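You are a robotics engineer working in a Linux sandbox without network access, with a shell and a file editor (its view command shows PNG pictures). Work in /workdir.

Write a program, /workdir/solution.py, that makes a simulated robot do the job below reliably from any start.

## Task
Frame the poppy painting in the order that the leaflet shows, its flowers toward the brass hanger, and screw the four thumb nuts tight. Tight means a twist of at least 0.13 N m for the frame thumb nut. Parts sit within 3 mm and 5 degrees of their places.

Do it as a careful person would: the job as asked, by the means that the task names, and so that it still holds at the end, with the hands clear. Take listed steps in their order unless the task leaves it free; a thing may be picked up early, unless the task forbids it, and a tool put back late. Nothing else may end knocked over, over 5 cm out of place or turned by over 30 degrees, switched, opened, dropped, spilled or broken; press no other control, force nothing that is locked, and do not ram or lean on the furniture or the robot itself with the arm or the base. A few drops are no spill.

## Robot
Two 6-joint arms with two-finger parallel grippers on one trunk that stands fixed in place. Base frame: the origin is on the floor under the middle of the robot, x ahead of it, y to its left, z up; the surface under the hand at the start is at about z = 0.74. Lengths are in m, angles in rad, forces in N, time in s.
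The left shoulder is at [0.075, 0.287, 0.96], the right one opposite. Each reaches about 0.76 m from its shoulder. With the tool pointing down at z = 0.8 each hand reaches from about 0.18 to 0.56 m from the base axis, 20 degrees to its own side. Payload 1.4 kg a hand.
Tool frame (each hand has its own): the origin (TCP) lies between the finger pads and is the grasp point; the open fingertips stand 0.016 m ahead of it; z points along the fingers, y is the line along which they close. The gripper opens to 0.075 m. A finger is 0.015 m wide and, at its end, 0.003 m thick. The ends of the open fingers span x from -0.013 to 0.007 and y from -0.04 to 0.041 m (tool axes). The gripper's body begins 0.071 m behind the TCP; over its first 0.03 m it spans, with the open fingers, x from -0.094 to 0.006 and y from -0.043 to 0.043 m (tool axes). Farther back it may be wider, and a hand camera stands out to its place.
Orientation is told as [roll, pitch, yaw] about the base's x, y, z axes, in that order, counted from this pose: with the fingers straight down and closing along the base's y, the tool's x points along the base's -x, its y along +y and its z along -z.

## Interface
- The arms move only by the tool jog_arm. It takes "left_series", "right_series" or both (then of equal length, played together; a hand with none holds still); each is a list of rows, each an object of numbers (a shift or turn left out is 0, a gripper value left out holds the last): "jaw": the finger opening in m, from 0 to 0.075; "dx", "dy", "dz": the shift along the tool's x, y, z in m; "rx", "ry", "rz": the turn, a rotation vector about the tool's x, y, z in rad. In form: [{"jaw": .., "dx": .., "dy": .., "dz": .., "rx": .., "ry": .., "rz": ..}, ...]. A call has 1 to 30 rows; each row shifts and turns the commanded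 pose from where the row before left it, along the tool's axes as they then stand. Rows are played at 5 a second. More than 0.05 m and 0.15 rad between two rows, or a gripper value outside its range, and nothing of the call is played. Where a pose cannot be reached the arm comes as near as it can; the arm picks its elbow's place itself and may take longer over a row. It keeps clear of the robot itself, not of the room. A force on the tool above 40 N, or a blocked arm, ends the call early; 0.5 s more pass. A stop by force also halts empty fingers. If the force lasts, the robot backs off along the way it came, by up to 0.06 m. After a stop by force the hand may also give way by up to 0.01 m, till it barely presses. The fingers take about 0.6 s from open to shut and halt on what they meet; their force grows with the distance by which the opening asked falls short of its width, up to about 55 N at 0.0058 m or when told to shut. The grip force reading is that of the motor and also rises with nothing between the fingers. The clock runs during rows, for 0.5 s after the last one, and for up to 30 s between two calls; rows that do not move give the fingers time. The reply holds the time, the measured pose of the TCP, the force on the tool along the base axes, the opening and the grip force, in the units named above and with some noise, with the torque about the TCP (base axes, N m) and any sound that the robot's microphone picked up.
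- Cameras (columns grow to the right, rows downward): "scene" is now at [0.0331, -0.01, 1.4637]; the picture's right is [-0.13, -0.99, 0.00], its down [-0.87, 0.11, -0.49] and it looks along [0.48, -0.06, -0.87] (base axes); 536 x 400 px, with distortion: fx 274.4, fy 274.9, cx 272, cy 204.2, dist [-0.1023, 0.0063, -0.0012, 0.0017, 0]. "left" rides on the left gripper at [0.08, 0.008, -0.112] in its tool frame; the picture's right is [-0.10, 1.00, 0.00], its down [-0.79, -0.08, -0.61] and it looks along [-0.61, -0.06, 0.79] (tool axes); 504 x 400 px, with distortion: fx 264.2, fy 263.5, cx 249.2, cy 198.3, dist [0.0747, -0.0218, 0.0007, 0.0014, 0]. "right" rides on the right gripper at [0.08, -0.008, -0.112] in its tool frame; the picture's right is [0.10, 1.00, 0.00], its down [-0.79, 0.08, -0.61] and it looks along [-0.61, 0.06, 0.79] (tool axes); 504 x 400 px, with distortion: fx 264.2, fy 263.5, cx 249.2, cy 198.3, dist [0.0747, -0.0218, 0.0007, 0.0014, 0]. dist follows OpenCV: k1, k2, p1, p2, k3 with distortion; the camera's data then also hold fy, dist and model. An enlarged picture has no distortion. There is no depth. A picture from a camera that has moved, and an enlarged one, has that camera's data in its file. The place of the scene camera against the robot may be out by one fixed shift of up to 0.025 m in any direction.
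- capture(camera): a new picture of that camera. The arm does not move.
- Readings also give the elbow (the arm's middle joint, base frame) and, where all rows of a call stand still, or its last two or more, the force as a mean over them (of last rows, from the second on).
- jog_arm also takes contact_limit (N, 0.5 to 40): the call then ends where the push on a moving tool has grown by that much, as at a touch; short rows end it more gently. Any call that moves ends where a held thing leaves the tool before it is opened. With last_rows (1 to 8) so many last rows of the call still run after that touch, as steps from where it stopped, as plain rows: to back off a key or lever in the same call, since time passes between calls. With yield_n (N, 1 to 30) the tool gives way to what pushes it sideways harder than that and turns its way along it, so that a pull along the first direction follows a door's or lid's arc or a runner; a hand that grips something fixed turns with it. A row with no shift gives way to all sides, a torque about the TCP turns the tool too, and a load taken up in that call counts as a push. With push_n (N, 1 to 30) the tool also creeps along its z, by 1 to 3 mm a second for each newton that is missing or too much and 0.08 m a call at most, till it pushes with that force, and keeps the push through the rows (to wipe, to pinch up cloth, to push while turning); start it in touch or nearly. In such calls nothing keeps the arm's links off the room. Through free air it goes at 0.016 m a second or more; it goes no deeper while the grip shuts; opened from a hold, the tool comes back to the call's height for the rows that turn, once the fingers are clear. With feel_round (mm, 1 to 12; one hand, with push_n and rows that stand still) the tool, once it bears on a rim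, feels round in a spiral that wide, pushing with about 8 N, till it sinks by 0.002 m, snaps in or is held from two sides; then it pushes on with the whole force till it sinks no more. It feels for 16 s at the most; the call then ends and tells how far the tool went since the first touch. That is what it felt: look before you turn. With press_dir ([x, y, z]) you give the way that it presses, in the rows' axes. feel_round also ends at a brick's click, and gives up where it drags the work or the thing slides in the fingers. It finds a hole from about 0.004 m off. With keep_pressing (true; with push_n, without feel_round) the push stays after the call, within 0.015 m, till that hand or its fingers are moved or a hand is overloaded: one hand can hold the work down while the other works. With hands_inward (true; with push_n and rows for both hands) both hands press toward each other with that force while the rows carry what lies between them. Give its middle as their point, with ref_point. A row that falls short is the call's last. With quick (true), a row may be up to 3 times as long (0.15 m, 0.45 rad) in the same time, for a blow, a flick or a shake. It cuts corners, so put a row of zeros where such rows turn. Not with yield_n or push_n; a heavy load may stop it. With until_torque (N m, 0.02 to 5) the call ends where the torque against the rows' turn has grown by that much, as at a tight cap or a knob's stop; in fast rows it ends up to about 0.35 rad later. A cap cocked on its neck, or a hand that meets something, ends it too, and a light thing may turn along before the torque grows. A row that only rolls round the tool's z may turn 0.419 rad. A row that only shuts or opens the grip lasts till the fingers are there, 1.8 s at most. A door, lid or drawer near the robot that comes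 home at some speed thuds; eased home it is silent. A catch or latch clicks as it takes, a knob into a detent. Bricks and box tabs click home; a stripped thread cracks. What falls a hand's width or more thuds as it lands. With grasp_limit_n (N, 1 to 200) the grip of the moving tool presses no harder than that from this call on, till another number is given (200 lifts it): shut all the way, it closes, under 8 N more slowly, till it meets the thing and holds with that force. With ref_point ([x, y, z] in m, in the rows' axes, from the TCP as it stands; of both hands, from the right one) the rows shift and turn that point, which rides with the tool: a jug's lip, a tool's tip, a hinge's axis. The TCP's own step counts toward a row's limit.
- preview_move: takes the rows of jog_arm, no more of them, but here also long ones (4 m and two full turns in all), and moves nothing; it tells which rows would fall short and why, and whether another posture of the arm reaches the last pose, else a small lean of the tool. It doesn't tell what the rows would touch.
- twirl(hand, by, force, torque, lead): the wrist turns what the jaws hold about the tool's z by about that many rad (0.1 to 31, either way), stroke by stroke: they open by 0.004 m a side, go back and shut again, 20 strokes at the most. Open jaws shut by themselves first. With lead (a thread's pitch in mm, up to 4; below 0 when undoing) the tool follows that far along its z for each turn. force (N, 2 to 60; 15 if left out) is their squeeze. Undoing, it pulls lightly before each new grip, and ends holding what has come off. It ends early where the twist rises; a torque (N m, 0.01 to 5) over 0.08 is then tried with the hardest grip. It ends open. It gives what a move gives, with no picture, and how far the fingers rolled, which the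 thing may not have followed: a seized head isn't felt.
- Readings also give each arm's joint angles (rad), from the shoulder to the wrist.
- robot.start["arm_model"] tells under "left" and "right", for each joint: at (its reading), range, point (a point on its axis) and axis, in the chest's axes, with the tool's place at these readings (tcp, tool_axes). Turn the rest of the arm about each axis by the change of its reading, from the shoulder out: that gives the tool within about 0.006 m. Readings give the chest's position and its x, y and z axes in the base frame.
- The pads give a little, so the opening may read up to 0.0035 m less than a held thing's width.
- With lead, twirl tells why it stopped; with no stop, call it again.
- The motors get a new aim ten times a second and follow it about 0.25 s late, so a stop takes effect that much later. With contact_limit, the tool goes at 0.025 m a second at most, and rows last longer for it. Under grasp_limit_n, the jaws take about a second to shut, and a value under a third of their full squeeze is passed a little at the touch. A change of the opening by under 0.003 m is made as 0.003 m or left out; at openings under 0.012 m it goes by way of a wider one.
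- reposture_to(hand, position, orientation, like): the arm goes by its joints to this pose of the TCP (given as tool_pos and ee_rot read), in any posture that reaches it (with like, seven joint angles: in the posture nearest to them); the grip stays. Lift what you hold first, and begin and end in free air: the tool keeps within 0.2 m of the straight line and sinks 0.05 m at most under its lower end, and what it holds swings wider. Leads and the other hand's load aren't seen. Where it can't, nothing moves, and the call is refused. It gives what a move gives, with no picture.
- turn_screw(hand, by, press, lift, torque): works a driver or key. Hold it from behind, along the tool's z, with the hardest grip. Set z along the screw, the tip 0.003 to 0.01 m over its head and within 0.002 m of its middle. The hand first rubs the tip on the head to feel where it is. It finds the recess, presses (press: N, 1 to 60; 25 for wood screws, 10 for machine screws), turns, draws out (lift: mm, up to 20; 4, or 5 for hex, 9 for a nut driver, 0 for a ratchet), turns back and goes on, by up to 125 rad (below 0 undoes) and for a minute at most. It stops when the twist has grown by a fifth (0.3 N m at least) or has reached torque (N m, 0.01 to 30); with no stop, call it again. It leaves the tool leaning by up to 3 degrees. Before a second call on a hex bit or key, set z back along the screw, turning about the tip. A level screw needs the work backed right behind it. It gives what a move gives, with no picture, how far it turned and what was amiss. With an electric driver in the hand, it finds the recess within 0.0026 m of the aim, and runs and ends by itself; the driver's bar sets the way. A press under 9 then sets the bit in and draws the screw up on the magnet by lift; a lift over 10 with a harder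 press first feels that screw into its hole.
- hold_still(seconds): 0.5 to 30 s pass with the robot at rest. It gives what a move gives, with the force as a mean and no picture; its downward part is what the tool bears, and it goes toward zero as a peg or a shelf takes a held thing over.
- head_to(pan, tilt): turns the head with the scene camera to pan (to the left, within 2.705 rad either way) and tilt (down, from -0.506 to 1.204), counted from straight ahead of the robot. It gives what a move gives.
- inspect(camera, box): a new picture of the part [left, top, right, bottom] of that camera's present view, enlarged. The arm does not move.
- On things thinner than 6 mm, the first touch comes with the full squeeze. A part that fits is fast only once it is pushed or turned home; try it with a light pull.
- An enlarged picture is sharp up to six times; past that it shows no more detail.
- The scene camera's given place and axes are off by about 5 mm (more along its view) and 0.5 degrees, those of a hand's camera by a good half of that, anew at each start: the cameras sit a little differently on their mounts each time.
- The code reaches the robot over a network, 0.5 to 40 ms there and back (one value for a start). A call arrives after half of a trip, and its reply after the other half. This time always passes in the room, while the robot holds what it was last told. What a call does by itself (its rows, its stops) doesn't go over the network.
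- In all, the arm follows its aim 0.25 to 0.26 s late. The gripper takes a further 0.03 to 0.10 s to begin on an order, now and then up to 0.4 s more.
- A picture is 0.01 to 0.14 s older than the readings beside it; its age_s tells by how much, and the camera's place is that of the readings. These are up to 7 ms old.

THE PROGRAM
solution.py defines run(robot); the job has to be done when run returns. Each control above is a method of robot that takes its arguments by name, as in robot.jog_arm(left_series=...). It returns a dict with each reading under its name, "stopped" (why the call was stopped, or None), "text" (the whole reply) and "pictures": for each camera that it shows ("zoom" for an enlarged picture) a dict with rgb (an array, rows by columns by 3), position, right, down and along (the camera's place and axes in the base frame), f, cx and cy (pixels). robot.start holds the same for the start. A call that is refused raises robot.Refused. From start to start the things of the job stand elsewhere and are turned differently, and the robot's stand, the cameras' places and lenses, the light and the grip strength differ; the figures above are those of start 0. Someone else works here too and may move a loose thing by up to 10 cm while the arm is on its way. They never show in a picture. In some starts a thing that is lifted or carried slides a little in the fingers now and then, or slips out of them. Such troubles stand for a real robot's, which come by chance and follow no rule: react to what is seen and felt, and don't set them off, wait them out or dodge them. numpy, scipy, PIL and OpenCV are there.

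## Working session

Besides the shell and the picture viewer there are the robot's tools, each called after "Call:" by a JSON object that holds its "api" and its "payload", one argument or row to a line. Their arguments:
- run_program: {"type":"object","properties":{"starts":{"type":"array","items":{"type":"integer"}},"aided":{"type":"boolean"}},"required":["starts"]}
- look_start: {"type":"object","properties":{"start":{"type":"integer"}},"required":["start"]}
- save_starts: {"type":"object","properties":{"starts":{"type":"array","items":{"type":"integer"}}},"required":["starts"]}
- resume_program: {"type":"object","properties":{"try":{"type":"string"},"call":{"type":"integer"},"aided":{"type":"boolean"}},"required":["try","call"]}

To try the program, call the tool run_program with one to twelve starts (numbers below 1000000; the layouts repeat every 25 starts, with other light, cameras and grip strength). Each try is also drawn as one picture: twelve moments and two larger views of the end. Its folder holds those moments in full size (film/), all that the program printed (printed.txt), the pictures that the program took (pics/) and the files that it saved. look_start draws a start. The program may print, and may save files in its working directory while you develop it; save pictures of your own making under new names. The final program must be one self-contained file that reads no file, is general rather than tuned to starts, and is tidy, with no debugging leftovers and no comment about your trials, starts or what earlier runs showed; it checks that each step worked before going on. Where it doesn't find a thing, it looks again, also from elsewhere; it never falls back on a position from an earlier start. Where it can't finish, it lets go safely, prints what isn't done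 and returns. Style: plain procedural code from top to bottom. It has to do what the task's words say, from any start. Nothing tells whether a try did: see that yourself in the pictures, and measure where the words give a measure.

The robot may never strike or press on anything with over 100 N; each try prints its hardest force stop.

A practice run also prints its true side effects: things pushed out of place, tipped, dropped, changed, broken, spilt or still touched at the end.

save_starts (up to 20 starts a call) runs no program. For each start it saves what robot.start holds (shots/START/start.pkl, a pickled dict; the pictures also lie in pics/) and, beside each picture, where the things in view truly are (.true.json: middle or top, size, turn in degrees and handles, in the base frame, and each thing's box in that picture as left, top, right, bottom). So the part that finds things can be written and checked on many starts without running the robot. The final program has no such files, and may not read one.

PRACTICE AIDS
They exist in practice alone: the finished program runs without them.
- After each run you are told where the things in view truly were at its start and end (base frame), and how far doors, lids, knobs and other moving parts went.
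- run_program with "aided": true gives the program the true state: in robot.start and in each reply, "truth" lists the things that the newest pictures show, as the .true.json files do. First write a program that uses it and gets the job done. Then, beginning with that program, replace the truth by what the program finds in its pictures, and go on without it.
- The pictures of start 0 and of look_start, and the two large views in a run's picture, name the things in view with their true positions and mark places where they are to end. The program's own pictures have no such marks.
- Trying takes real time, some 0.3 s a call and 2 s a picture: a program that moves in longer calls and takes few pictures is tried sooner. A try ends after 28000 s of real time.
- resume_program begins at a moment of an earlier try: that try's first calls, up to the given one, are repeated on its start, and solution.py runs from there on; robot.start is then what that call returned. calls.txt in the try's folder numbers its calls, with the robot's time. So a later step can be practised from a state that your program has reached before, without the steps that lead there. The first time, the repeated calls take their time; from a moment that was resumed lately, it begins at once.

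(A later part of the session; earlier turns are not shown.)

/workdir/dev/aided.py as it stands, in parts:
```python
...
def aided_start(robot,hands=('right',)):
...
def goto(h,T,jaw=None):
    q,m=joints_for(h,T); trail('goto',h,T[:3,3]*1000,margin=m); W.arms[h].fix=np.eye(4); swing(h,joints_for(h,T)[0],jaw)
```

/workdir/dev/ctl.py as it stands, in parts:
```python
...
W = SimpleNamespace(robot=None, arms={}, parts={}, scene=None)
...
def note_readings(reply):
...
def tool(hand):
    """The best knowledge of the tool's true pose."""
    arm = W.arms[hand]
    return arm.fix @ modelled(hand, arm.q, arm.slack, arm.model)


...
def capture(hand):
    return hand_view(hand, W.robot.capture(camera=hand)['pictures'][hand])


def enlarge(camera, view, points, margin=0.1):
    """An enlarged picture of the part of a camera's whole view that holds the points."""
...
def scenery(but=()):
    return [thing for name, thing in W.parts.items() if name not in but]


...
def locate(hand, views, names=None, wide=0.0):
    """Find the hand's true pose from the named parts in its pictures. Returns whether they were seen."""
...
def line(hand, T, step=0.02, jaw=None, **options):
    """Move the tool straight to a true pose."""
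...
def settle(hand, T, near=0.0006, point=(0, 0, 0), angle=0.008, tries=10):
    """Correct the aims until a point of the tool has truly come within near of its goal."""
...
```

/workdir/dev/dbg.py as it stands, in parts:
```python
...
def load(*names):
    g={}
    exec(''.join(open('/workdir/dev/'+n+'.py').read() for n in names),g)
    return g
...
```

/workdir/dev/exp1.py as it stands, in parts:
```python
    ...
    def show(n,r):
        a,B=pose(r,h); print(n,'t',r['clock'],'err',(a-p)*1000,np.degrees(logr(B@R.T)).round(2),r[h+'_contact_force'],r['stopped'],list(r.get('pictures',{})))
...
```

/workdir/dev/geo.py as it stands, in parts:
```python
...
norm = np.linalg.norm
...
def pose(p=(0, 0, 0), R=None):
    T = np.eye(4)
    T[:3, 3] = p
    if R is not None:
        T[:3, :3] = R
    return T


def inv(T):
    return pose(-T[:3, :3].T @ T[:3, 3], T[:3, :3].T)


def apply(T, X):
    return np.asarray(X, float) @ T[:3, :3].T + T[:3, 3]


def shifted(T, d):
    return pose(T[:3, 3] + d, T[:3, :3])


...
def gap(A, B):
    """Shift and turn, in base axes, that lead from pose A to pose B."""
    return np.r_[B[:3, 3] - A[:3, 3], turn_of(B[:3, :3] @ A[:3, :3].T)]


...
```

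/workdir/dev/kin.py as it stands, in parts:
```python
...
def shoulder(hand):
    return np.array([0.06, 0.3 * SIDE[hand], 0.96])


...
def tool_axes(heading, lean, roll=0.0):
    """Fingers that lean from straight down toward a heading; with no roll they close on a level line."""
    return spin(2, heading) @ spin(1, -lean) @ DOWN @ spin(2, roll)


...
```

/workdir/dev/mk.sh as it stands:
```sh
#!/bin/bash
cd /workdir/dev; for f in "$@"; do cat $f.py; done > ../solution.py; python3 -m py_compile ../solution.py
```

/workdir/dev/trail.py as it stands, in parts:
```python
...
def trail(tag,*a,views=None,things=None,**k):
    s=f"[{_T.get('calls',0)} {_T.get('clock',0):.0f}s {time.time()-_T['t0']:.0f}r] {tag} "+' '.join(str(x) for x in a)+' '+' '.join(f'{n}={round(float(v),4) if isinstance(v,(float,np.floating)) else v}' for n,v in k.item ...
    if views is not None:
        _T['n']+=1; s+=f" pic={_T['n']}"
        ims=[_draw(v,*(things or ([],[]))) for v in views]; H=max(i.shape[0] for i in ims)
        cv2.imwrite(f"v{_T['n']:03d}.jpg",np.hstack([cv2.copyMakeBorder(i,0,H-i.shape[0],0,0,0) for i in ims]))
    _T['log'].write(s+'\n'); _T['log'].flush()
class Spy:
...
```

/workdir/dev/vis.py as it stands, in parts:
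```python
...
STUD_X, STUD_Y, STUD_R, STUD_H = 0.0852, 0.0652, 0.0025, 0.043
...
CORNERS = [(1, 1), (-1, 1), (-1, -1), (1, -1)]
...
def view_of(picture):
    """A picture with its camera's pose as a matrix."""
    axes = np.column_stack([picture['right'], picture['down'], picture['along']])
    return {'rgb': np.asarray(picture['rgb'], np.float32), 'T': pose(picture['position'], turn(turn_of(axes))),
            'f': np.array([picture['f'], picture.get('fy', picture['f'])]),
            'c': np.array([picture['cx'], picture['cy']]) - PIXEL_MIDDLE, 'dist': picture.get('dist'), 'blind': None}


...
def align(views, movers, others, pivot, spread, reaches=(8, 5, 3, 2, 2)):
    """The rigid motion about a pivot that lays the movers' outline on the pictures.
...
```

```bash
cd /workdir; python3 - <<'E'
import json,glob
for s in range(25):
    o={}; nuts=set()
    for f in glob.glob(f'shots/{s}/pics/*.true.json'):
        t=json.load(open(f))
        if isinstance(t,dict): t=t.get('things',t)
        for x in t:
            if 'centre' not in x: continue
            if x['name']=='frame thumb nut': nuts.add(tuple(round(v,2) for v in x['centre'][:2]))
            else: o[x['name']]=(round(x['centre'][0],2),round(x['centre'][1],2),round(x.get('yaw',999)))
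    print(s,'B',o.get('frame back'),'F',o.get('walnut frame'),'P',o.get('poppy painting'),'G',o.get('acrylic pane'),'N',sorted(nuts))
E
cat dev/t8.py | head -40; cat dev/dbg.py; cat runs/009_start1/printed.txt | tail -30
```

```text
0 B (0.51, -0.05, -95) F (0.5, 0.23, 67) P (0.46, -0.28, -73) G (0.29, 0.23, -92) N [(0.6, -0.32), (0.62, -0.47), (0.64, -0.18)]
1 B (0.43, 0.13, -96) F (0.48, 0.39, 108) P (0.44, -0.13, -88) G (0.28, 0.38, -89) N [(0.32, -0.18), (0.38, -0.32), (0.45, -0.02), (0.55, -0.23)]
2 B (0.48, -0.04, 86) F (0.5, 0.2, -77) P (0.47, -0.28, -102) G (0.31, 0.22, -71) N [(0.22, -0.29), (0.45, -0.49), (0.57, -0.4), (0.6, -0.23)]
3 B (0.51, 0.08, -136) F (0.61, 0.35, -25) P (0.51, -0.16, -116) G (0.32, 0.41, -67) N [(0.33, -0.31), (0.48, -0.3), (0.55, -0.34), (0.62, -0.17)]
4 B (0.54, 0.13, -91) F (0.55, 0.34, 174) P (0.52, -0.19, -80) G (0.35, 0.37, -88) N [(0.34, -0.34), (0.57, -0.3), (0.59, -0.06), (0.64, -0.07)]
5 B (0.52, 0.1, -96) F (0.55, 0.38, -22) P (0.49, -0.17, -89) G (0.34, 0.35, -89) N [(0.49, -0.38), (0.53, -0.3), (0.6, -0.04), (0.61, -0.25)]
6 B (0.59, -0.06, -91) F (0.58, 0.27, -75) P (0.59, -0.26, -91) G (0.4, 0.28, -96) N [(0.46, -0.44), (0.49, -0.27), (0.51, -0.46), (0.68, -0.24)]
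7 B (0.61, 0.09, 78) F (0.64, 0.35, -124) P (0.65, -0.16, -88) G (0.43, 0.35, -92) N [(0.32, -0.29), (0.52, -0.25), (0.56, -0.42), (0.75, -0.3)]
8 B (0.54, -0.03, -101) F (0.58, 0.27, -75) P (0.56, -0.26, -119) G (0.37, 0.31, -83) N [(0.44, -0.23), (0.45, -0.46), (0.53, -0.45), (0.71, -0.31)]
9 B (0.45, 0.11, -98) F (0.51, 0.42, 42) P (0.41, -0.14, -111) G (0.28, 0.41, -112) N [(0.35, -0.31), (0.52, -0.09), (0.54, -0.27), (0.58, -0.38)]
10 B (0.57, -0.03, 162) F (0.57, 0.25, 95) P (0.55, -0.26, -90) G (0.36, 0.27, -96) N [(0.46, -0.25), (0.51, -0.4), (0.56, -0.4), (0.66, -0.18)]
11 B (0.59, -0.02, 172) F (0.59, 0.28, -76) P (0.59, -0.31, -96) G (0.41, 0.23, -89) N [(0.5, -0.37), (0.51, -0.44), (0.57, -0.2), (0.71, -0.53)]
12 B (0.55, 0.06, -84) F (0.52, 0.32, 11) P (0.59, -0.15, -96) G (0.32, 0.39, -77) N [(0.39, -0.34), (0.55, -0.32), (0.66, -0.36), (0.73, -0.25)]
13 B (0.5, -0.03, -89) F (0.55, 0.21, 178) P (0.48, -0.25, -88) G (0.33, 0.29, -82) N [(0.39, -0.28), (0.56, -0.39), (0.64, -0.36), (0.68, -0.29)]
14 B (0.52, -0.05, -92) F (0.6, 0.21, -107) P (0.51, -0.28, -102) G (0.34, 0.29, -92) N [(0.27, -0.35), (0.27, -0.17), (0.56, -0.4), (0.69, -0.41)]
15 B (0.6, 0.09, -163) F (0.58, 0.34, 168) P (0.61, -0.15, -95) G (0.4, 0.35, -96) N [(0.48, -0.22), (0.5, -0.27), (0.55, -0.29), (0.57, -0.36)]
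16 B (0.51, -0.02, -18) F (0.57, 0.28, 28) P (0.51, -0.3, -97) G (0.3, 0.24, -84) N [(0.41, -0.42), (0.41, -0.31), (0.45, -0.47), (0.47, -0.52)]
17 B (0.51, 0.12, -72) F (0.52, 0.4, -110) P (0.48, -0.14, -90) G (0.29, 0.38, -87) N [(0.27, -0.12), (0.41, -0.35), (0.58, -0.04), (0.66, -0.28)]
18 B (0.48, -0.04, -93) F (0.52, 0.29, 107) P (0.53, -0.29, -88) G (0.3, 0.28, -116) N [(0.43, -0.18), (0.49, -0.44), (0.55, -0.43), (0.62, -0.26)]
19 B (0.54, 0.08, 112) F (0.57, 0.38, 67) P (0.55, -0.17, -58) G (0.34, 0.36, -90) N [(0.28, -0.22), (0.42, -0.36), (0.57, -0.35), (0.77, -0.29)]
20 B (0.52, 0.09, -92) F (0.67, 0.38, -131) P (0.59, -0.11, -99) G (0.44, 0.34, -83) N [(0.46, -0.1), (0.53, -0.33), (0.54, -0.24), (0.6, -0.29)]
21 B (0.43, 0.02, -89) F (0.47, 0.31, 21) P (0.41, -0.19, -103) G (0.27, 0.29, -95) N [(0.33, -0.42), (0.44, -0.34), (0.57, -0.05), (0.65, -0.28)]
22 B (0.48, -0.05, -98) F (0.51, 0.23, -57) P (0.55, -0.3, -110) G (0.27, 0.22, -90) N [(0.41, -0.45), (0.42, -0.5), (0.44, -0.23), (0.48, -0.51)]
23 B (0.46, 0.14, 65) F (0.45, 0.46, -155) P (0.42, -0.09, -80) G (0.24, 0.4, -94) N [(0.42, -0.24), (0.48, -0.23), (0.55, -0.05), (0.56, -0.17)]
24 B (0.49, -0.02, -89) F (0.54, 0.26, -59) P (0.52, -0.28, -91) G (0.28, 0.23, -88) N [(0.44, -0.4), (0.53, -0.4), (0.57, -0.17), (0.63, -0.0)]
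from dbg import *
g=load('geo','kin','vis'); globals().update(g)
# rectify hand pictures onto tool plane x=0.004 (y across, z along), 0.1 mm/px
Y,Z=np.meshgrid(np.arange(0.025,0.07,0.0001),np.arange(0.025,-0.045,-0.0001))
out=[]; tips=[]
for sg in (1,-1):
  for h in ('left','right'):
    acc=[]
    for s in range(30):
        st=pickle.load(open(f'../shots/{s}/start.pkl','rb')); v=view_of(st['pictures'][h]); v['T']=inv(read_pose(st,h))@v['T']
        if s<3 and sg==1: print(h,v['T'][:3,3],v['T'][:3,2],v['f'],v['c'])
        X=np.stack([0*Y+0.004,sg*Y,Z],-1); im=sample(v['rgb'],project(v,X)); acc.append(im)
        m=(im.max(2)<75)&((im[...,0]+5)/(im[...,2]+5)<1.55)
        n,lab=cv2.connectedComponents(cv2.morphologyEx(m.astype(np.uint8),cv2.MORPH_OPEN,np.ones((7,7)))); l=lab[500,170]
        if l:
            ys,xs=np.nonzero(lab==l); k=ys<ys.min()+10; tips.append((sg,h=='left',s,Y[0,int(xs[k].mean())]*1000,Z[ys.min(),0]*1000))
    out.append(np.median(acc,0).astype(np.uint8)[:,:,::-1].copy())
    if h=='right': out.append(acc[5].astype(np.uint8)[:,:,::-1].copy())
for im in out:
    for y in np.arange(0.03,0.07,0.01):
        for z in np.arange(0.02,-0.045,-0.01): cv2.circle(im,(int((y-.025)*1e4),int((.025-z)*1e4)),3,(0,255,255),-1)
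t=np.array(tips); t=t[t[:,4]<24]
for sg in (1,-1):
    for l in (0,1): k=(t[:,0]==sg)&(t[:,1]==l); print(sg,l,k.sum(),np.median(t[k,3:],0),t[k,3:].std(0))
cv2.imwrite('/tmp/a.png',cv2.resize(grid(out,6),None,fx=.55,fy=.55,interpolation=cv2.INTER_AREA))
import json,sys,glob,pickle
import numpy as np, cv2
from util import loadpic,grid
np.set_printoptions(precision=4,suppress=True,linewidth=180)
def load(*names):
    g={}
    exec(''.join(open('/workdir/dev/'+n+'.py').read() for n in names),g)
    return g
def draw(g,view,things,others=[],s=1.0):
    im=cv2.resize(np.clip(view['rgb'],0,255).astype(np.uint8)[:,:,::-1].copy(),None,fx=s,fy=s,interpolation=cv2.INTER_CUBIC)
    X,n,step=g['outline'](view,things,others)
    if len(X):
        f,st,us=g['find_edges'](view,X,n,step,3)
        for uv,a,b,c in zip(g['project'](view,X),f,st,us):
            col=(255,0,255) if not c else (0,255,0) if b>0.2 and abs(a)<0.9 else (0,0,255)
            cv2.circle(im,tuple(np.round(((uv+0.5)*s-0.5)*16).astype(int).tolist()),16,col,-1,cv2.LINE_AA,4)
    return im
```

View /workdir/runs/009_start1/v007.jpg

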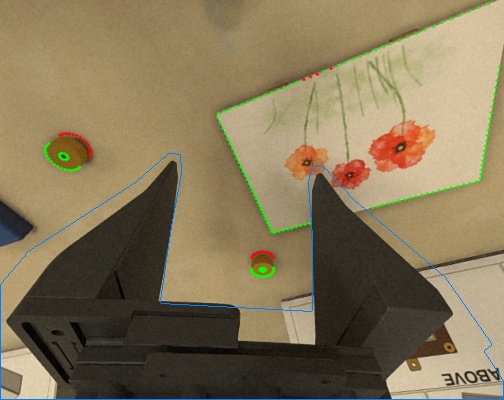

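```bash
cd /workdir/dev; cat >> aided.py <<'E'
def refind(name,views,spread=(.004,.004,1e-5,1e-5,1e-5,.02),reaches=(8,5,3,2)):
    t=W.parts[name]; M,share,count,cov=align(views,[t],scenery([name]),t['T'][:3,3],spread,reaches)
    d=gap(t['T'],M@t['T']); t['T']=M@t['T']; trail('refind',name,d*1000,share=share,count=count,views=views,things=([t],scenery([name])))
def say(tag,r): trail(tag,'\n    '+r['text'].replace('\n','\n    '))
def true_of(name,near=None):
    r=W.robot.capture(camera='scene'); out=[t for t in r['truth'] if name in t['name']]
    if near is not None: out=sorted(out,key=lambda t:norm(np.array(t['centre'][:2])-near[:2]))[:1]
    for t in out: trail('TRUE',t['name'],t['centre'],'yaw',t.get('yaw'),'tilt',t.get('tilt'),t.get('foot_top_z'))
    return out
E
cat > exp6.py <<'E'
def run(robot):
    aided_start(robot); h='right'; a=W.arms[h]; robot=W.robot
    nuts=[n for n in W.parts if n.startswith('nut')]
    n=min(nuts,key=lambda n:norm(W.parts[n]['T'][:2,3]-shoulder(h)[:2])); p=W.parts[n]['T'][:3,3].copy(); trail('nut',n,p*1000)
    R=tool_axes(0,0)
    goto(h,pose(p+[0,0,0.075],R),0.05); v=capture(h); locate(h,[v]); 
    line(h,pose(p+[0,0,0.04],R),0.01); settle(h,pose(p+[0,0,0.04],R),0.001,tries=4)
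    v=capture(h); z=enlarge(h,v,p+np.array([[.03,.03,0],[-.03,-.03,0]])); refind(n,[v,z]); p=W.parts[n]['T'][:3,3].copy()
    G=pose(p+[0,0,0.0195],R); line(h,G,0.006); settle(h,G,0.001,tries=4)
    say('shut',note_readings(robot.jog_arm(right_series=[{'jaw':0.0}]*4,grasp_limit_n=25)))
    a.load=(n,inv(tool(h))@W.parts[n]['T']); trail('load',a.load[1][:3,3]*1000)
    line(h,shifted(G,[0,0,0.08]),0.02)
    v=capture(h); z=enlarge(h,v,apply(tool(h),np.array([[.02,.02,0.02],[-.02,-.02,0]]))); trail('held',views=[v,z],things=([W.parts[n]],[]))
    B=W.parts['back']['T']; studs=[apply(B,[i*STUD_X,j*STUD_Y,STUD_H]) for i,j in CORNERS]
    s=min(studs,key=lambda s:norm(s[:2]-shoulder(h)[:2])); R=tool_axes(0.5,0)
    def over(dz): return pose(s+[0,0,dz]-R@a.load[1][:3,3],R)
    goto(h,over(0.04)); locate(h,[capture(h)]); line(h,over(0.012),0.01); settle(h,over(0.012),0.001,tries=4)
    for k in range(2):
        v=capture(h); locate(h,[v],['back']); settle(h,over(0.004),0.0006,point=a.load[1][:3,3],tries=5)
    v=capture(h); z=enlarge(h,v,s+np.array([[.025,.025,0],[-.025,-.025,0]])); trail('over',views=[v,z],things=([W.parts[n],W.parts['back']],[]))
    true_of('nut',s); true_of('back'); trail('stud',s*1000)
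    for dz in (0.001,-0.002,-0.005):
        line(h,over(dz),0.0015); trail('down',dz,gap(tool(h),over(0))*1000,force=a.force); true_of('nut',s)
    v=capture(h); z=enlarge(h,v,s+np.array([[.025,.025,0],[-.025,-.025,0]])); trail('on',views=[v,z])
    for k in range(6):
        r=note_readings(robot.twirl(hand=h,by=3.0 if k<2 else 12.0,lead=1.0,torque=0.2)); say('twirl',r); true_of('nut',s); true_of('back')
        v=capture(h); z=enlarge(h,v,s+np.array([[.025,.025,0],[-.025,-.025,0]])); trail('on',views=[v,z])
E
./mk.sh geo kin vis ctl trail aided exp6
```

```text
(no output)
```

Call:
{"api": "run_program", "payload": {
  "starts": [24],
  "aided": true
}}

```text
start 24: the program ran to its end; ended at 202 s after 90 calls; force stops 0; side effects: fr back is still touched; picture: runs/010_start24/film.png
truly, at the start (base frame, m): frame back middle [0.494, -0.022, 0.763], turned -89.0 degrees; poppy painting middle [0.518, -0.281, 0.755], turned -91.0 degrees; red window mount middle [0.325, 0.062, 0.755], turned -88.0 degrees; cream window mount middle [0.33, -0.32, 0.755], turned -94.0 degrees; gilt slip middle [0.303, -0.121, 0.755], turned -76.0 degrees; acrylic pane middle [0.278, 0.232, 0.755], turned -88.0 degrees; walnut frame middle [0.537, 0.26, 0.746], turned -59.0 degrees; frame thumb nut middle [0.57, -0.169, 0.746], turned 73.0 degrees; frame thumb nut middle [0.525, -0.398, 0.746], turned 31.0 degrees; frame thumb nut middle [0.633, -0.003, 0.746], turned -169.0 degrees; frame thumb nut middle [0.441, -0.397, 0.746], turned -45.0 degrees; sheet rest middle [0.33, -0.32, 0.747], turned -94.0 degrees; sheet rest middle [0.278, 0.232, 0.747], turned -88.0 degrees; sheet rest middle [0.303, -0.121, 0.747], turned -76.0 degrees; sheet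 rest middle [0.518, -0.281, 0.747], turned -91.0 degrees; sheet rest middle [0.325, 0.062, 0.747], turned -88.0 degrees
truly, at the end (base frame, m): frame back middle [0.493, -0.023, 0.763], turned -90.0 degrees; poppy painting middle [0.518, -0.281, 0.755], turned -91.0 degrees; red window mount middle [0.325, 0.062, 0.755], turned -88.0 degrees; cream window mount middle [0.33, -0.32, 0.755], turned -94.0 degrees; gilt slip middle [0.303, -0.121, 0.755], turned -76.0 degrees; acrylic pane middle [0.278, 0.232, 0.755], turned -88.0 degrees; walnut frame middle [0.537, 0.26, 0.746], turned -59.0 degrees; frame thumb nut middle [0.57, -0.169, 0.746], turned 73.0 degrees; frame thumb nut middle [0.525, -0.398, 0.746], turned 31.0 degrees; frame thumb nut middle [0.633, -0.003, 0.746], turned -169.0 degrees; frame thumb nut middle [0.42, -0.094, 0.773], turned -167.0 degrees; sheet rest middle [0.303, -0.121, 0.747], turned -76.0 degrees; sheet rest middle [0.325, 0.062, 0.747], turned -88.0 degrees; sheet rest middle [0.33, -0.32, 0.747], turned -94.0 degrees; sheet rest middle [0.278, 0.232, 0.747], turned -88.0 degrees; framing leaflet middle [0.772, -0.014, 0.873], turned -92.0 degrees
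truly, parts that move: white box inner wall turns from 90 (shut) to 0 (open) degrees: -0 at the start, -0 to -0 on the way, -0 at the end; white box wall top turns from 90 (shut) to 0 (open) degrees: -0 at the start, -0 to -0 on the way, -0 at the end; white box right front ear turns from 90 (shut) to 0 (open) degrees: -0 at the start, -0 to -0 on the way, -0 at the end
```

```bash
cd /workdir; cut -c1-420 runs/010_start24/trail.txt | grep -v -E "left_|chest|head pan|elbow|joint angles"
```

```text
[17 23s 17r] tips right [ 1.84  0.83 -4.01] 
[17 23s 18r] locate right share=0.7991 count=353 off=[  1.88  -2.39   3.81 -26.27   7.7   53.36] pic=1
[17 23s 18r] locate right share=0.6535 count=350 off=[ 1.72 -5.31 -1.    0.53 15.31 -2.  ] pic=2
[17 23s 18r] locate right share=0.8292 count=371 off=[ -0.61   1.67   1.12 -13.51   1.44   2.35] pic=3
[17 23s 19r] locate right share=0.8513 count=229 off=[  0.81   0.27  -3.22  10.18 -16.37   3.28] pic=4
[17 23s 19r] model [ 0.76 -0.57  0.2   1.26  0.54 -2.45] [ 2.09  3.02 -4.17  9.2  10.51 -2.37  1.79 -3.31 -3.09  4.05] 
[17 23s 19r] nut nut3 [ 441. -397.  740.] 
[17 23s 19r] goto right [ 441. -397.  815.] margin=0.5938
[19 28s 22r] locate right share=0.9682 count=218 off=[-0.43  0.23  2.77  3.79 -3.1  -2.14] pic=5
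[21 30s 23r] settle right tries=1 miss=[-0.5   0.05  0.15 -3.32  1.94  1.95]
[23 30s 24r] refind nut3 [ 1.6  -0.67 -0.    0.    0.    0.  ] share=0.3904 count=89 pic=6
[28 34s 26r] settle right tries=4 miss=[ 1.7  -0.98  0.92 -7.62 -2.57 -3.35]
[29 37s 29r] shut 
    clock: 36.9
    right_tool_pos: [0.4421, -0.3968, 0.758]
    right_ee_rot: [0.007, -0.039, -0.047]
    right_contact_force: [3.5, -1.3, -0.8]
    right_mean force: [2.85, -1.21, -0.77]
    right_moment: [0.03, 0.0, -0.01]
    right_gripper_width: 0.0211
    right_grip_force: 21.2
    right joints allow a turn about the tool's z of: [2.269, -1.92]
[29 37s 29r] load [-1.98 -1.32 18.59] 
[32 38s 31r] held   pic=7
[32 38s 31r] goto right [ 417.8  -108.85  841.59] margin=0.5039
[34 41s 34r] locate right share=0.6515 count=227 off=[ 0.49  1.86  3.08  3.3  -7.02  3.43] pic=8
[38 45s 38r] settle right tries=3 miss=[-0.28 -0.32  0.37 -0.85 -4.61  1.13]
[39 45s 39r] locate right share=0.8404 count=80 off=[ 1.49 -2.56 -2.45 -3.72 -3.41 -1.54] pic=9
[44 48s 43r] settle right tries=5 miss=[-0.95 -0.65 -0.71 -1.48  5.68  0.29]
[45 48s 44r] locate right share=0.8152 count=80 off=[-1.02  0.77 -0.15  0.99  0.28 -1.54] pic=10
[48 51s 46r] settle right tries=3 miss=[ 0.28  0.06 -0.01 -0.92  1.64 -1.83]
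[50 51s 47r] over   pic=11
[51 51s 47r] TRUE frame thumb nut [0.418, -0.108, 0.797] yaw -17.0 tilt 0 [0.79, 0.804] 
[52 51s 48r] TRUE frame back [0.494, -0.022, 0.763] yaw -89.0 tilt 0 [0.74, 0.785] 
[52 51s 48r] stud [ 420.17 -109.05  783.  ] 
[53 52s 49r] down 0.001 [ 1.61  1.74  0.29 -0.5  -3.65  2.19] force=[-2.4 -2.2  1. ]
[54 52s 49r] TRUE frame thumb nut [0.416, -0.11, 0.793] yaw -17.0 tilt 0 [0.786, 0.799] 
[55 53s 50r] down -0.002 [ 1.71  1.12  1.49 -3.16 -4.98  2.28] force=[-0.5 -1.3  3.5]
[56 53s 51r] TRUE frame thumb nut [0.416, -0.11, 0.792] yaw -17.0 tilt 0 [0.785, 0.798] 
[57 54s 52r] down -0.005 [ 1.48  1.34  1.59  1.27 -2.7   1.89] force=[ 1.7 -1.3  4.3]
[58 54s 53r] TRUE frame thumb nut [0.416, -0.11, 0.792] yaw -17.0 tilt 0 [0.785, 0.798] 
[60 54s 53r] on   pic=12
[61 75s 71r] twirl 
    clock: 74.9
    right_tool_pos: [0.4212, -0.1004, 0.8008]
    right_ee_rot: [0.008, 0.026, -1.646]
    right_contact_force: [0.9, 0.0, 1.0]
    right_mean force: [1.49, 0.15, 1.03]
    right_moment: [-0.07, 0.06, -0.02]
    right_gripper_width: 0.0041
    right_grip_force: 19.2
    fingers rolled: 1.745
    strokes: 2
    stopped: the grip shut on nothing 
[62 75s 71r] TRUE frame thumb nut [0.422, -0.095, 0.773] yaw -165.0 tilt 90 [0.759, 0.788] 
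[63 75s 71r] TRUE frame back [0.493, -0.022, 0.763] yaw -89.0 tilt 0 [0.74, 0.785] 
[65 75s 72r] on   pic=13
[66 105s 95r] twirl 
    clock: 104.7
    right_tool_pos: [0.418, -0.1062, 0.7885]
    right_ee_rot: [-0.007, 0.019, -1.658]
    right_contact_force: [2.3, 1.7, 0.3]
    right_moment: [-0.04, -0.13, -0.02]
    right_gripper_width: 0.0046
    right_grip_force: 18.5
    fingers rolled: 0.052
    strokes: 3
    stopped: the arm has no room for the strokes 
[67 105s 96r] TRUE frame thumb nut [0.417, -0.093, 0.774] yaw -168.0 tilt 90 [0.759, 0.788] 
[68 105s 96r] TRUE frame back [0.491, -0.023, 0.763] yaw -90.0 tilt 0 [0.74, 0.786] 
[70 105s 97r] on   pic=14
[71 136s 120r] twirl 
    clock: 135.9
    right_tool_pos: [0.4171, -0.1092, 0.7824]
    right_ee_rot: [-0.003, 0.028, -1.669]
    right_contact_force: [2.0, 0.8, 0.3]
    right_moment: [-0.12, -0.21, 0.01]
    right_gripper_width: 0.0046
    right_grip_force: 17.3
    fingers rolled: 0.052
    strokes: 3
    stopped: the arm has no room for the strokes 
[72 136s 120r] TRUE frame thumb nut [0.418, -0.093, 0.773] yaw -168.0 tilt 90 [0.759, 0.788] 
[73 136s 121r] TRUE frame back [0.491, -0.023, 0.763] yaw -91.0 tilt 0 [0.74, 0.785] 
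[75 136s 121r] on   pic=15
[76 159s 142r] twirl 
    clock: 158.7
    right_tool_pos: [0.4165, -0.1093, 0.7831]
    right_ee_rot: [0.007, 0.042, -1.667]
    right_contact_force: [2.6, 2.0, -0.2]
    right_moment: [-0.03, -0.18, 0.0]
    right_gripper_width: 0.0044
    right_grip_force: 18.7
    fingers rolled: 0.052
    strokes: 3
    stopped: the arm has no room for the strokes 
[77 159s 142r] TRUE frame thumb nut [0.418, -0.093, 0.774] yaw -167.0 tilt 90 [0.76, 0.788] 
[78 159s 142r] TRUE frame back [0.491, -0.024, 0.763] yaw -91.0 tilt 0 [0.74, 0.786] 
[80 159s 143r] on   pic=16
[81 180s 163r] twirl 
    clock: 180.3
    right_tool_pos: [0.4178, -0.1097, 0.7829]
    right_ee_rot: [0.011, 0.054, -1.67]
    right_contact_force: [2.0, 2.0, 0.7]
    right_moment: [0.0, -0.16, 0.02]
    right_gripper_width: 0.0044
    right_grip_force: 18.3
    fingers rolled: 0.052
    strokes: 3
    stopped: the arm has no room for the strokes 
[82 180s 164r] TRUE frame thumb nut [0.419, -0.093, 0.773] yaw -167.0 tilt 90 [0.759, 0.788] 
[83 180s 164r] TRUE frame back [0.492, -0.024, 0.763] yaw -90.0 tilt 0 [0.74, 0.785] 
[85 180s 165r] on   pic=17
[86 202s 186r] twirl 
    clock: 201.9
    right_tool_pos: [0.4199, -0.1104, 0.7829]
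    right_ee_rot: [0.009, 0.059, -1.674]
    right_contact_force: [2.4, 1.4, 0.4]
    right_moment: [-0.07, -0.17, 0.0]
    right_gripper_width: 0.0044
    right_grip_force: 19.2
    fingers rolled: 0.052
    strokes: 3
    stopped: the arm has no room for the strokes 
[87 202s 186r] TRUE frame thumb nut [0.42, -0.094, 0.773] yaw -167.0 tilt 90 [0.759, 0.788] 
[88 202s 187r] TRUE frame back [0.493, -0.023, 0.763] yaw -90.0 tilt 0 [0.74, 0.785] 
[90 202s 187r] on   pic=18
```

```bash
cd /workdir/runs/010_start24; python3 -c "
import cv2,numpy as np
ims=[cv2.imread(f'v{n:03d}.jpg') for n in (6,7,11,12)]
print([i.shape for i in ims])
W=max(i.shape[1] for i in ims)
cv2.imwrite('/tmp/a.png',np.vstack([cv2.copyMakeBorder(i,0,0,0,W-i.shape[1],0) for i in ims]))"
```

```text
[(400, 1008, 3), (400, 1008, 3), (400, 1008, 3), (400, 1008, 3)]
```

View /tmp/a.png

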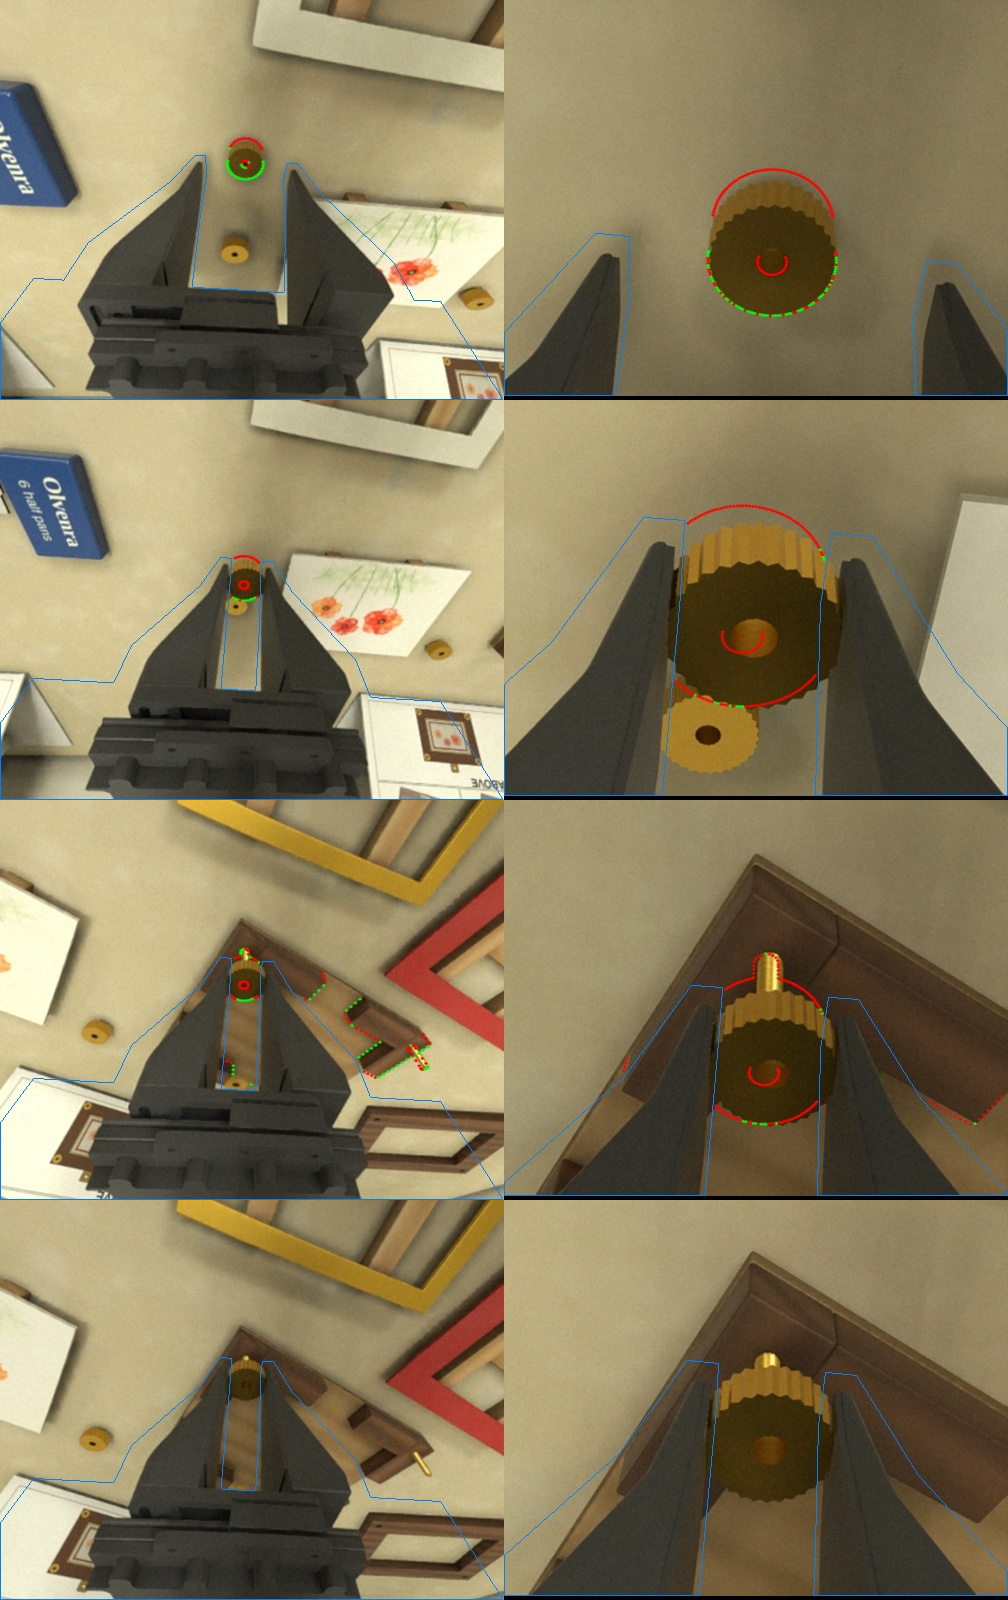

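```bash
cd /workdir/runs/010_start24; python3 -c "
import cv2,numpy as np
ims=[cv2.imread(f'v{n:03d}.jpg') for n in (13,15)]
cv2.imwrite('/tmp/a.png',np.vstack(ims))"; cat calls.txt | sed -n 55,70p | cut -c1-200
```

```text
55 52.8 s jog_arm
56 52.8 s capture
57 53.9 s jog_arm
58 53.9 s capture
59 53.9 s capture
60 54.0 s inspect
61 74.9 s twirl
62 74.9 s capture
63 74.9 s capture
64 74.9 s capture
65 74.9 s inspect
66 104.7 s twirl
67 104.7 s capture
68 104.7 s capture
69 104.7 s capture
70 104.8 s inspect
```

View /tmp/a.png

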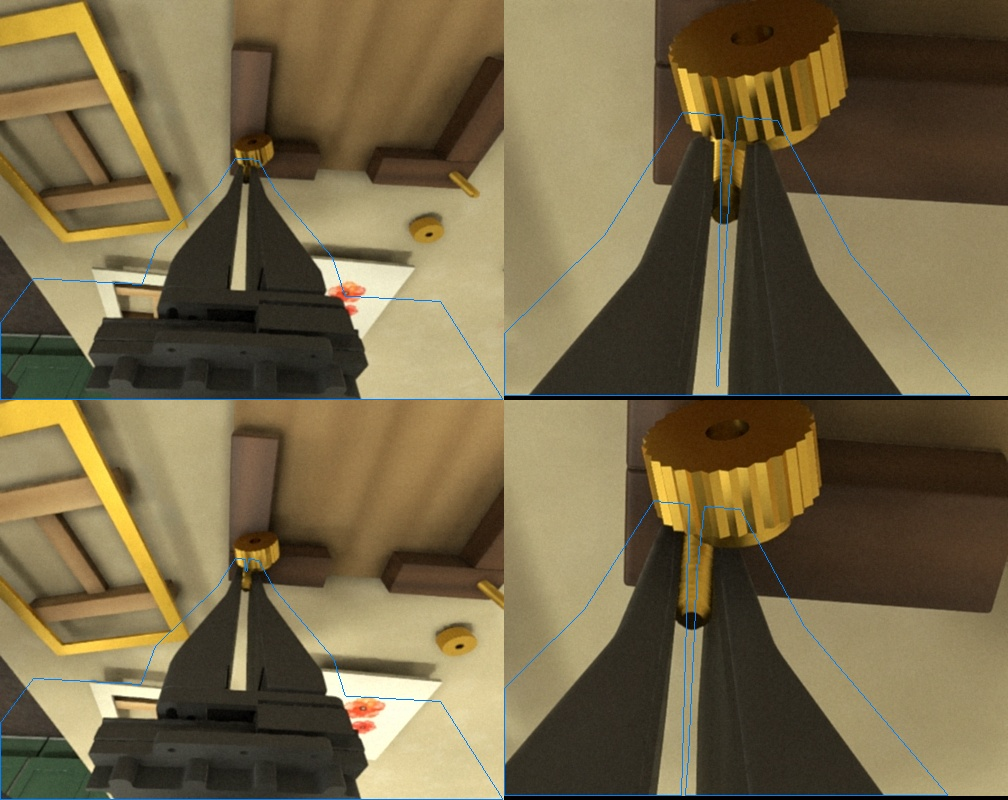

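```bash
cd /workdir/dev; cat >> aided.py <<'E'
def raw_start(robot):
    W.robot=Spy(robot); return W.robot
def brief(tag,r,h='right'):
    keep=[l for l in r['text'].split('\n') if not any(k in l for k in ('left_' if h=='right' else 'right_','chest','head pan','elbow','joint angles','joints allow','mean force'))]
    trail(tag,' | '.join(keep).replace(h+'_',''))
def zoom(h,box,tag=''):
    p=W.robot.inspect(camera=h,box=box)['pictures']['zoom']; trail('zoom'+tag,views=[view_of(p)])
E
cat > exp7.py <<'E'
def run(robot):
    import os; print(os.getcwd(), os.path.exists('/workdir/dev/geo.py'))
    robot=raw_start(robot); h='right'; s=np.array([0.418,-0.108]); box=[185,105,311,205]
    brief('feel',robot.jog_arm(right_series=[{}]*5,push_n=8,feel_round=4)); true_of('nut',s); true_of('back'); zoom(h,box)
    for k in range(3):
        brief('turn',robot.jog_arm(right_series=[{'rz':0.15}]*3,push_n=4)); true_of('nut',s); true_of('back'); zoom(h,box)
    for k in range(3):
        brief('twirl',robot.twirl(hand=h,by=6.0,lead=1.0,torque=0.2)); true_of('nut',s); true_of('back'); zoom(h,box)
E
./mk.sh geo kin vis ctl trail aided exp7
```

```text
(no output)
```

Call:
{"api": "resume_program", "payload": {
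  "try": "010_start24",
  "call": 57,
  "aided": true
}}

```text
start 24: the program ran to its end; ended at 153 s after 28 calls; force stops 0; side effects: fr back is still touched; picture: runs/011_start24/film.png
truly, at the start (base frame, m): frame back middle [0.494, -0.022, 0.763], turned -89.0 degrees; poppy painting middle [0.518, -0.281, 0.755], turned -91.0 degrees; red window mount middle [0.325, 0.062, 0.755], turned -88.0 degrees; cream window mount middle [0.33, -0.32, 0.755], turned -94.0 degrees; gilt slip middle [0.303, -0.121, 0.755], turned -76.0 degrees; acrylic pane middle [0.278, 0.232, 0.755], turned -88.0 degrees; walnut frame middle [0.537, 0.26, 0.746], turned -59.0 degrees; frame thumb nut middle [0.57, -0.169, 0.746], turned 73.0 degrees; frame thumb nut middle [0.525, -0.398, 0.746], turned 31.0 degrees; frame thumb nut middle [0.633, -0.003, 0.746], turned -169.0 degrees; frame thumb nut middle [0.441, -0.397, 0.746], turned -45.0 degrees; sheet rest middle [0.33, -0.32, 0.747], turned -94.0 degrees; sheet rest middle [0.278, 0.232, 0.747], turned -88.0 degrees; sheet rest middle [0.303, -0.121, 0.747], turned -76.0 degrees; sheet rest middle [0.518, -0.281, 0.747], turned -91.0 degrees; sheet rest middle [0.325, 0.062, 0.747], turned -88.0 degrees
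truly, at the end (base frame, m): frame back middle [0.487, -0.025, 0.763], turned -92.0 degrees; poppy painting middle [0.518, -0.281, 0.755], turned -91.0 degrees; red window mount middle [0.325, 0.062, 0.755], turned -88.0 degrees; cream window mount middle [0.33, -0.32, 0.755], turned -94.0 degrees; gilt slip middle [0.303, -0.121, 0.755], turned -76.0 degrees; acrylic pane middle [0.278, 0.232, 0.755], turned -88.0 degrees; walnut frame middle [0.537, 0.26, 0.746], turned -59.0 degrees; frame thumb nut middle [0.57, -0.169, 0.746], turned 73.0 degrees; frame thumb nut middle [0.525, -0.398, 0.746], turned 31.0 degrees; frame thumb nut middle [0.633, -0.003, 0.746], turned -169.0 degrees; frame thumb nut middle [0.381, -0.081, 0.746], turned 86.0 degrees; sheet rest middle [0.303, -0.121, 0.747], turned -76.0 degrees; sheet rest middle [0.325, 0.062, 0.747], turned -88.0 degrees; sheet rest middle [0.33, -0.32, 0.747], turned -94.0 degrees; sheet rest middle [0.278, 0.232, 0.747], turned -88.0 degrees; framing leaflet middle [0.772, -0.014, 0.873], turned -92.0 degrees
truly, parts that move: white box inner wall turns from 90 (shut) to 0 (open) degrees: -0 at the start, -0 to -0 on the way, -0 at the end; white box wall top turns from 90 (shut) to 0 (open) degrees: -0 at the start, -0 to -0 on the way, -0 at the end
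/workdir/runs/011_start24 True
```

```bash
cd /workdir; cut -c1-520 runs/011_start24/trail.txt; cd runs/011_start24; cat > /workdir/dev/show.py <<'E'
import sys,cv2,numpy as np
# show.py run cols scale n n n ...
run=sys.argv[1]; cols=int(sys.argv[2]); s=float(sys.argv[3])
import glob
d=glob.glob(f'/workdir/runs/{run}*')[0]
ims=[]
for n in sys.argv[4:]:
    for k in (range(int(n.split('-')[0]),int(n.split('-')[-1])+1)):
        im=cv2.imread(f'{d}/v{k:03d}.jpg')
        if im is None: continue
        im=cv2.resize(im,None,fx=s,fy=s,interpolation=cv2.INTER_AREA); cv2.putText(im,str(k),(4,16),0,0.55,(255,255,255),2); ims.append(im)
W=max(i.shape[1] for i in ims); H=max(i.shape[0] for i in ims)
ims=[cv2.copyMakeBorder(i,0,H-i.shape[0],0,W-i.shape[1],0) for i in ims]
while len(ims)%cols: ims.append(ims[0]*0)
cv2.imwrite('/tmp/a.png',np.vstack([np.hstack(ims[i:i+cols]) for i in range(0,len(ims),cols)]))
E
python3 /workdir/dev/show.py 011 3 0.7 1-6
```

```text
[1 71s 64r] feel clock: 71.0 | tool_pos: [0.4159, -0.1029, 0.8004] | ee_rot: [0.028, -0.012, 0.456] | contact_force: [5.4, 3.9, 10.1] | moment: [-0.09, 0.09, -0.06] | gripper_width: 0.0211 | grip_force: 21.6 | the right tool went since the first touch: [0.0004, 0.0001, -0.0005] 
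[2 71s 65r] TRUE frame thumb nut [0.416, -0.11, 0.792] yaw -16.0 tilt 1 [0.785, 0.799] 
[3 71s 66r] TRUE frame back [0.494, -0.022, 0.763] yaw -89.0 tilt 0 [0.74, 0.785] 
[4 71s 66r] zoom   pic=1
[5 72s 68r] turn clock: 72.3 | tool_pos: [0.4178, -0.1027, 0.8011] | ee_rot: [0.033, -0.009, 0.025] | contact_force: [3.6, 1.1, 9.2] | moment: [-0.1, 0.03, 0.05] | gripper_width: 0.0211 | grip_force: 21.2 
[6 72s 68r] TRUE frame thumb nut [0.416, -0.109, 0.792] yaw -41.0 tilt 2 [0.785, 0.799] 
[7 72s 69r] TRUE frame back [0.494, -0.022, 0.763] yaw -89.0 tilt 0 [0.74, 0.785] 
[8 72s 69r] zoom   pic=2
[9 74s 71r] turn clock: 73.5 | tool_pos: [0.42, -0.1024, 0.8019] | ee_rot: [0.047, 0.009, -0.429] | contact_force: [3.9, 1.7, 10.9] | moment: [-0.18, 0.1, 0.08] | gripper_width: 0.0211 | grip_force: 20.8 
[10 74s 72r] TRUE frame thumb nut [0.417, -0.107, 0.792] yaw -67.0 tilt 2 [0.785, 0.799] 
[11 74s 72r] TRUE frame back [0.494, -0.022, 0.763] yaw -89.0 tilt 0 [0.74, 0.785] 
[12 74s 73r] zoom   pic=3
[13 75s 74r] turn clock: 74.7 | tool_pos: [0.4215, -0.1016, 0.803] | ee_rot: [0.04, 0.028, -0.876] | contact_force: [4.3, 0.5, 8.4] | moment: [-0.07, -0.03, 0.11] | gripper_width: 0.0211 | grip_force: 21.5 
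[14 75s 75r] TRUE frame thumb nut [0.418, -0.107, 0.792] yaw -93.0 tilt 2 [0.785, 0.799] 
[15 75s 76r] TRUE frame back [0.494, -0.022, 0.763] yaw -89.0 tilt 0 [0.74, 0.785] 
[16 75s 76r] zoom   pic=4
[17 91s 90r] twirl clock: 91.3 | tool_pos: [0.4196, -0.1011, 0.7993] | ee_rot: [0.016, 0.031, -1.283] | contact_force: [-1.8, -0.9, 0.9] | moment: [-0.02, -0.06, 0.0] | gripper_width: 0.0043 | grip_force: 20.3 | fingers rolled: 0.0 | strokes: 0 | stopped: the grip shut on nothing 
[18 91s 90r] TRUE frame thumb nut [0.381, -0.081, 0.746] yaw 86.0 tilt 0 [0.74, 0.753] 
[19 91s 91r] TRUE frame back [0.493, -0.023, 0.763] yaw -89.0 tilt 0 [0.74, 0.785] 
[20 91s 91r] zoom   pic=5
[21 118s 111r] twirl clock: 117.8 | tool_pos: [0.4156, -0.1089, 0.784] | ee_rot: [-0.014, 0.03, -1.668] | contact_force: [2.7, 2.5, 0.0] | moment: [-0.07, -0.14, 0.0] | gripper_width: 0.0048 | grip_force: 14.3 | fingers rolled: 0.052 | strokes: 3 | stopped: the arm has no room for the strokes 
[22 118s 111r] TRUE frame thumb nut [0.381, -0.081, 0.746] yaw 86.0 tilt 0 [0.74, 0.753] 
[23 118s 112r] TRUE frame back [0.49, -0.024, 0.763] yaw -91.0 tilt 0 [0.74, 0.786] 
[24 118s 112r] zoom   pic=6
[25 152s 141r] twirl clock: 152.5 | tool_pos: [0.4103, -0.1092, 0.7827] | ee_rot: [-0.009, 0.059, -1.671] | contact_force: [1.5, 2.4, -1.3] | moment: [-0.07, -0.14, -0.07] | gripper_width: 0.0046 | grip_force: 18.0 | fingers rolled: 0.052 | strokes: 3 | stopped: the arm has no room for the strokes 
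[26 152s 142r] TRUE frame thumb nut [0.381, -0.081, 0.746] yaw 86.0 tilt 0 [0.74, 0.753] 
[27 152s 143r] TRUE frame back [0.487, -0.025, 0.763] yaw -92.0 tilt 0 [0.74, 0.785] 
[28 152s 143r] zoom   pic=7
```

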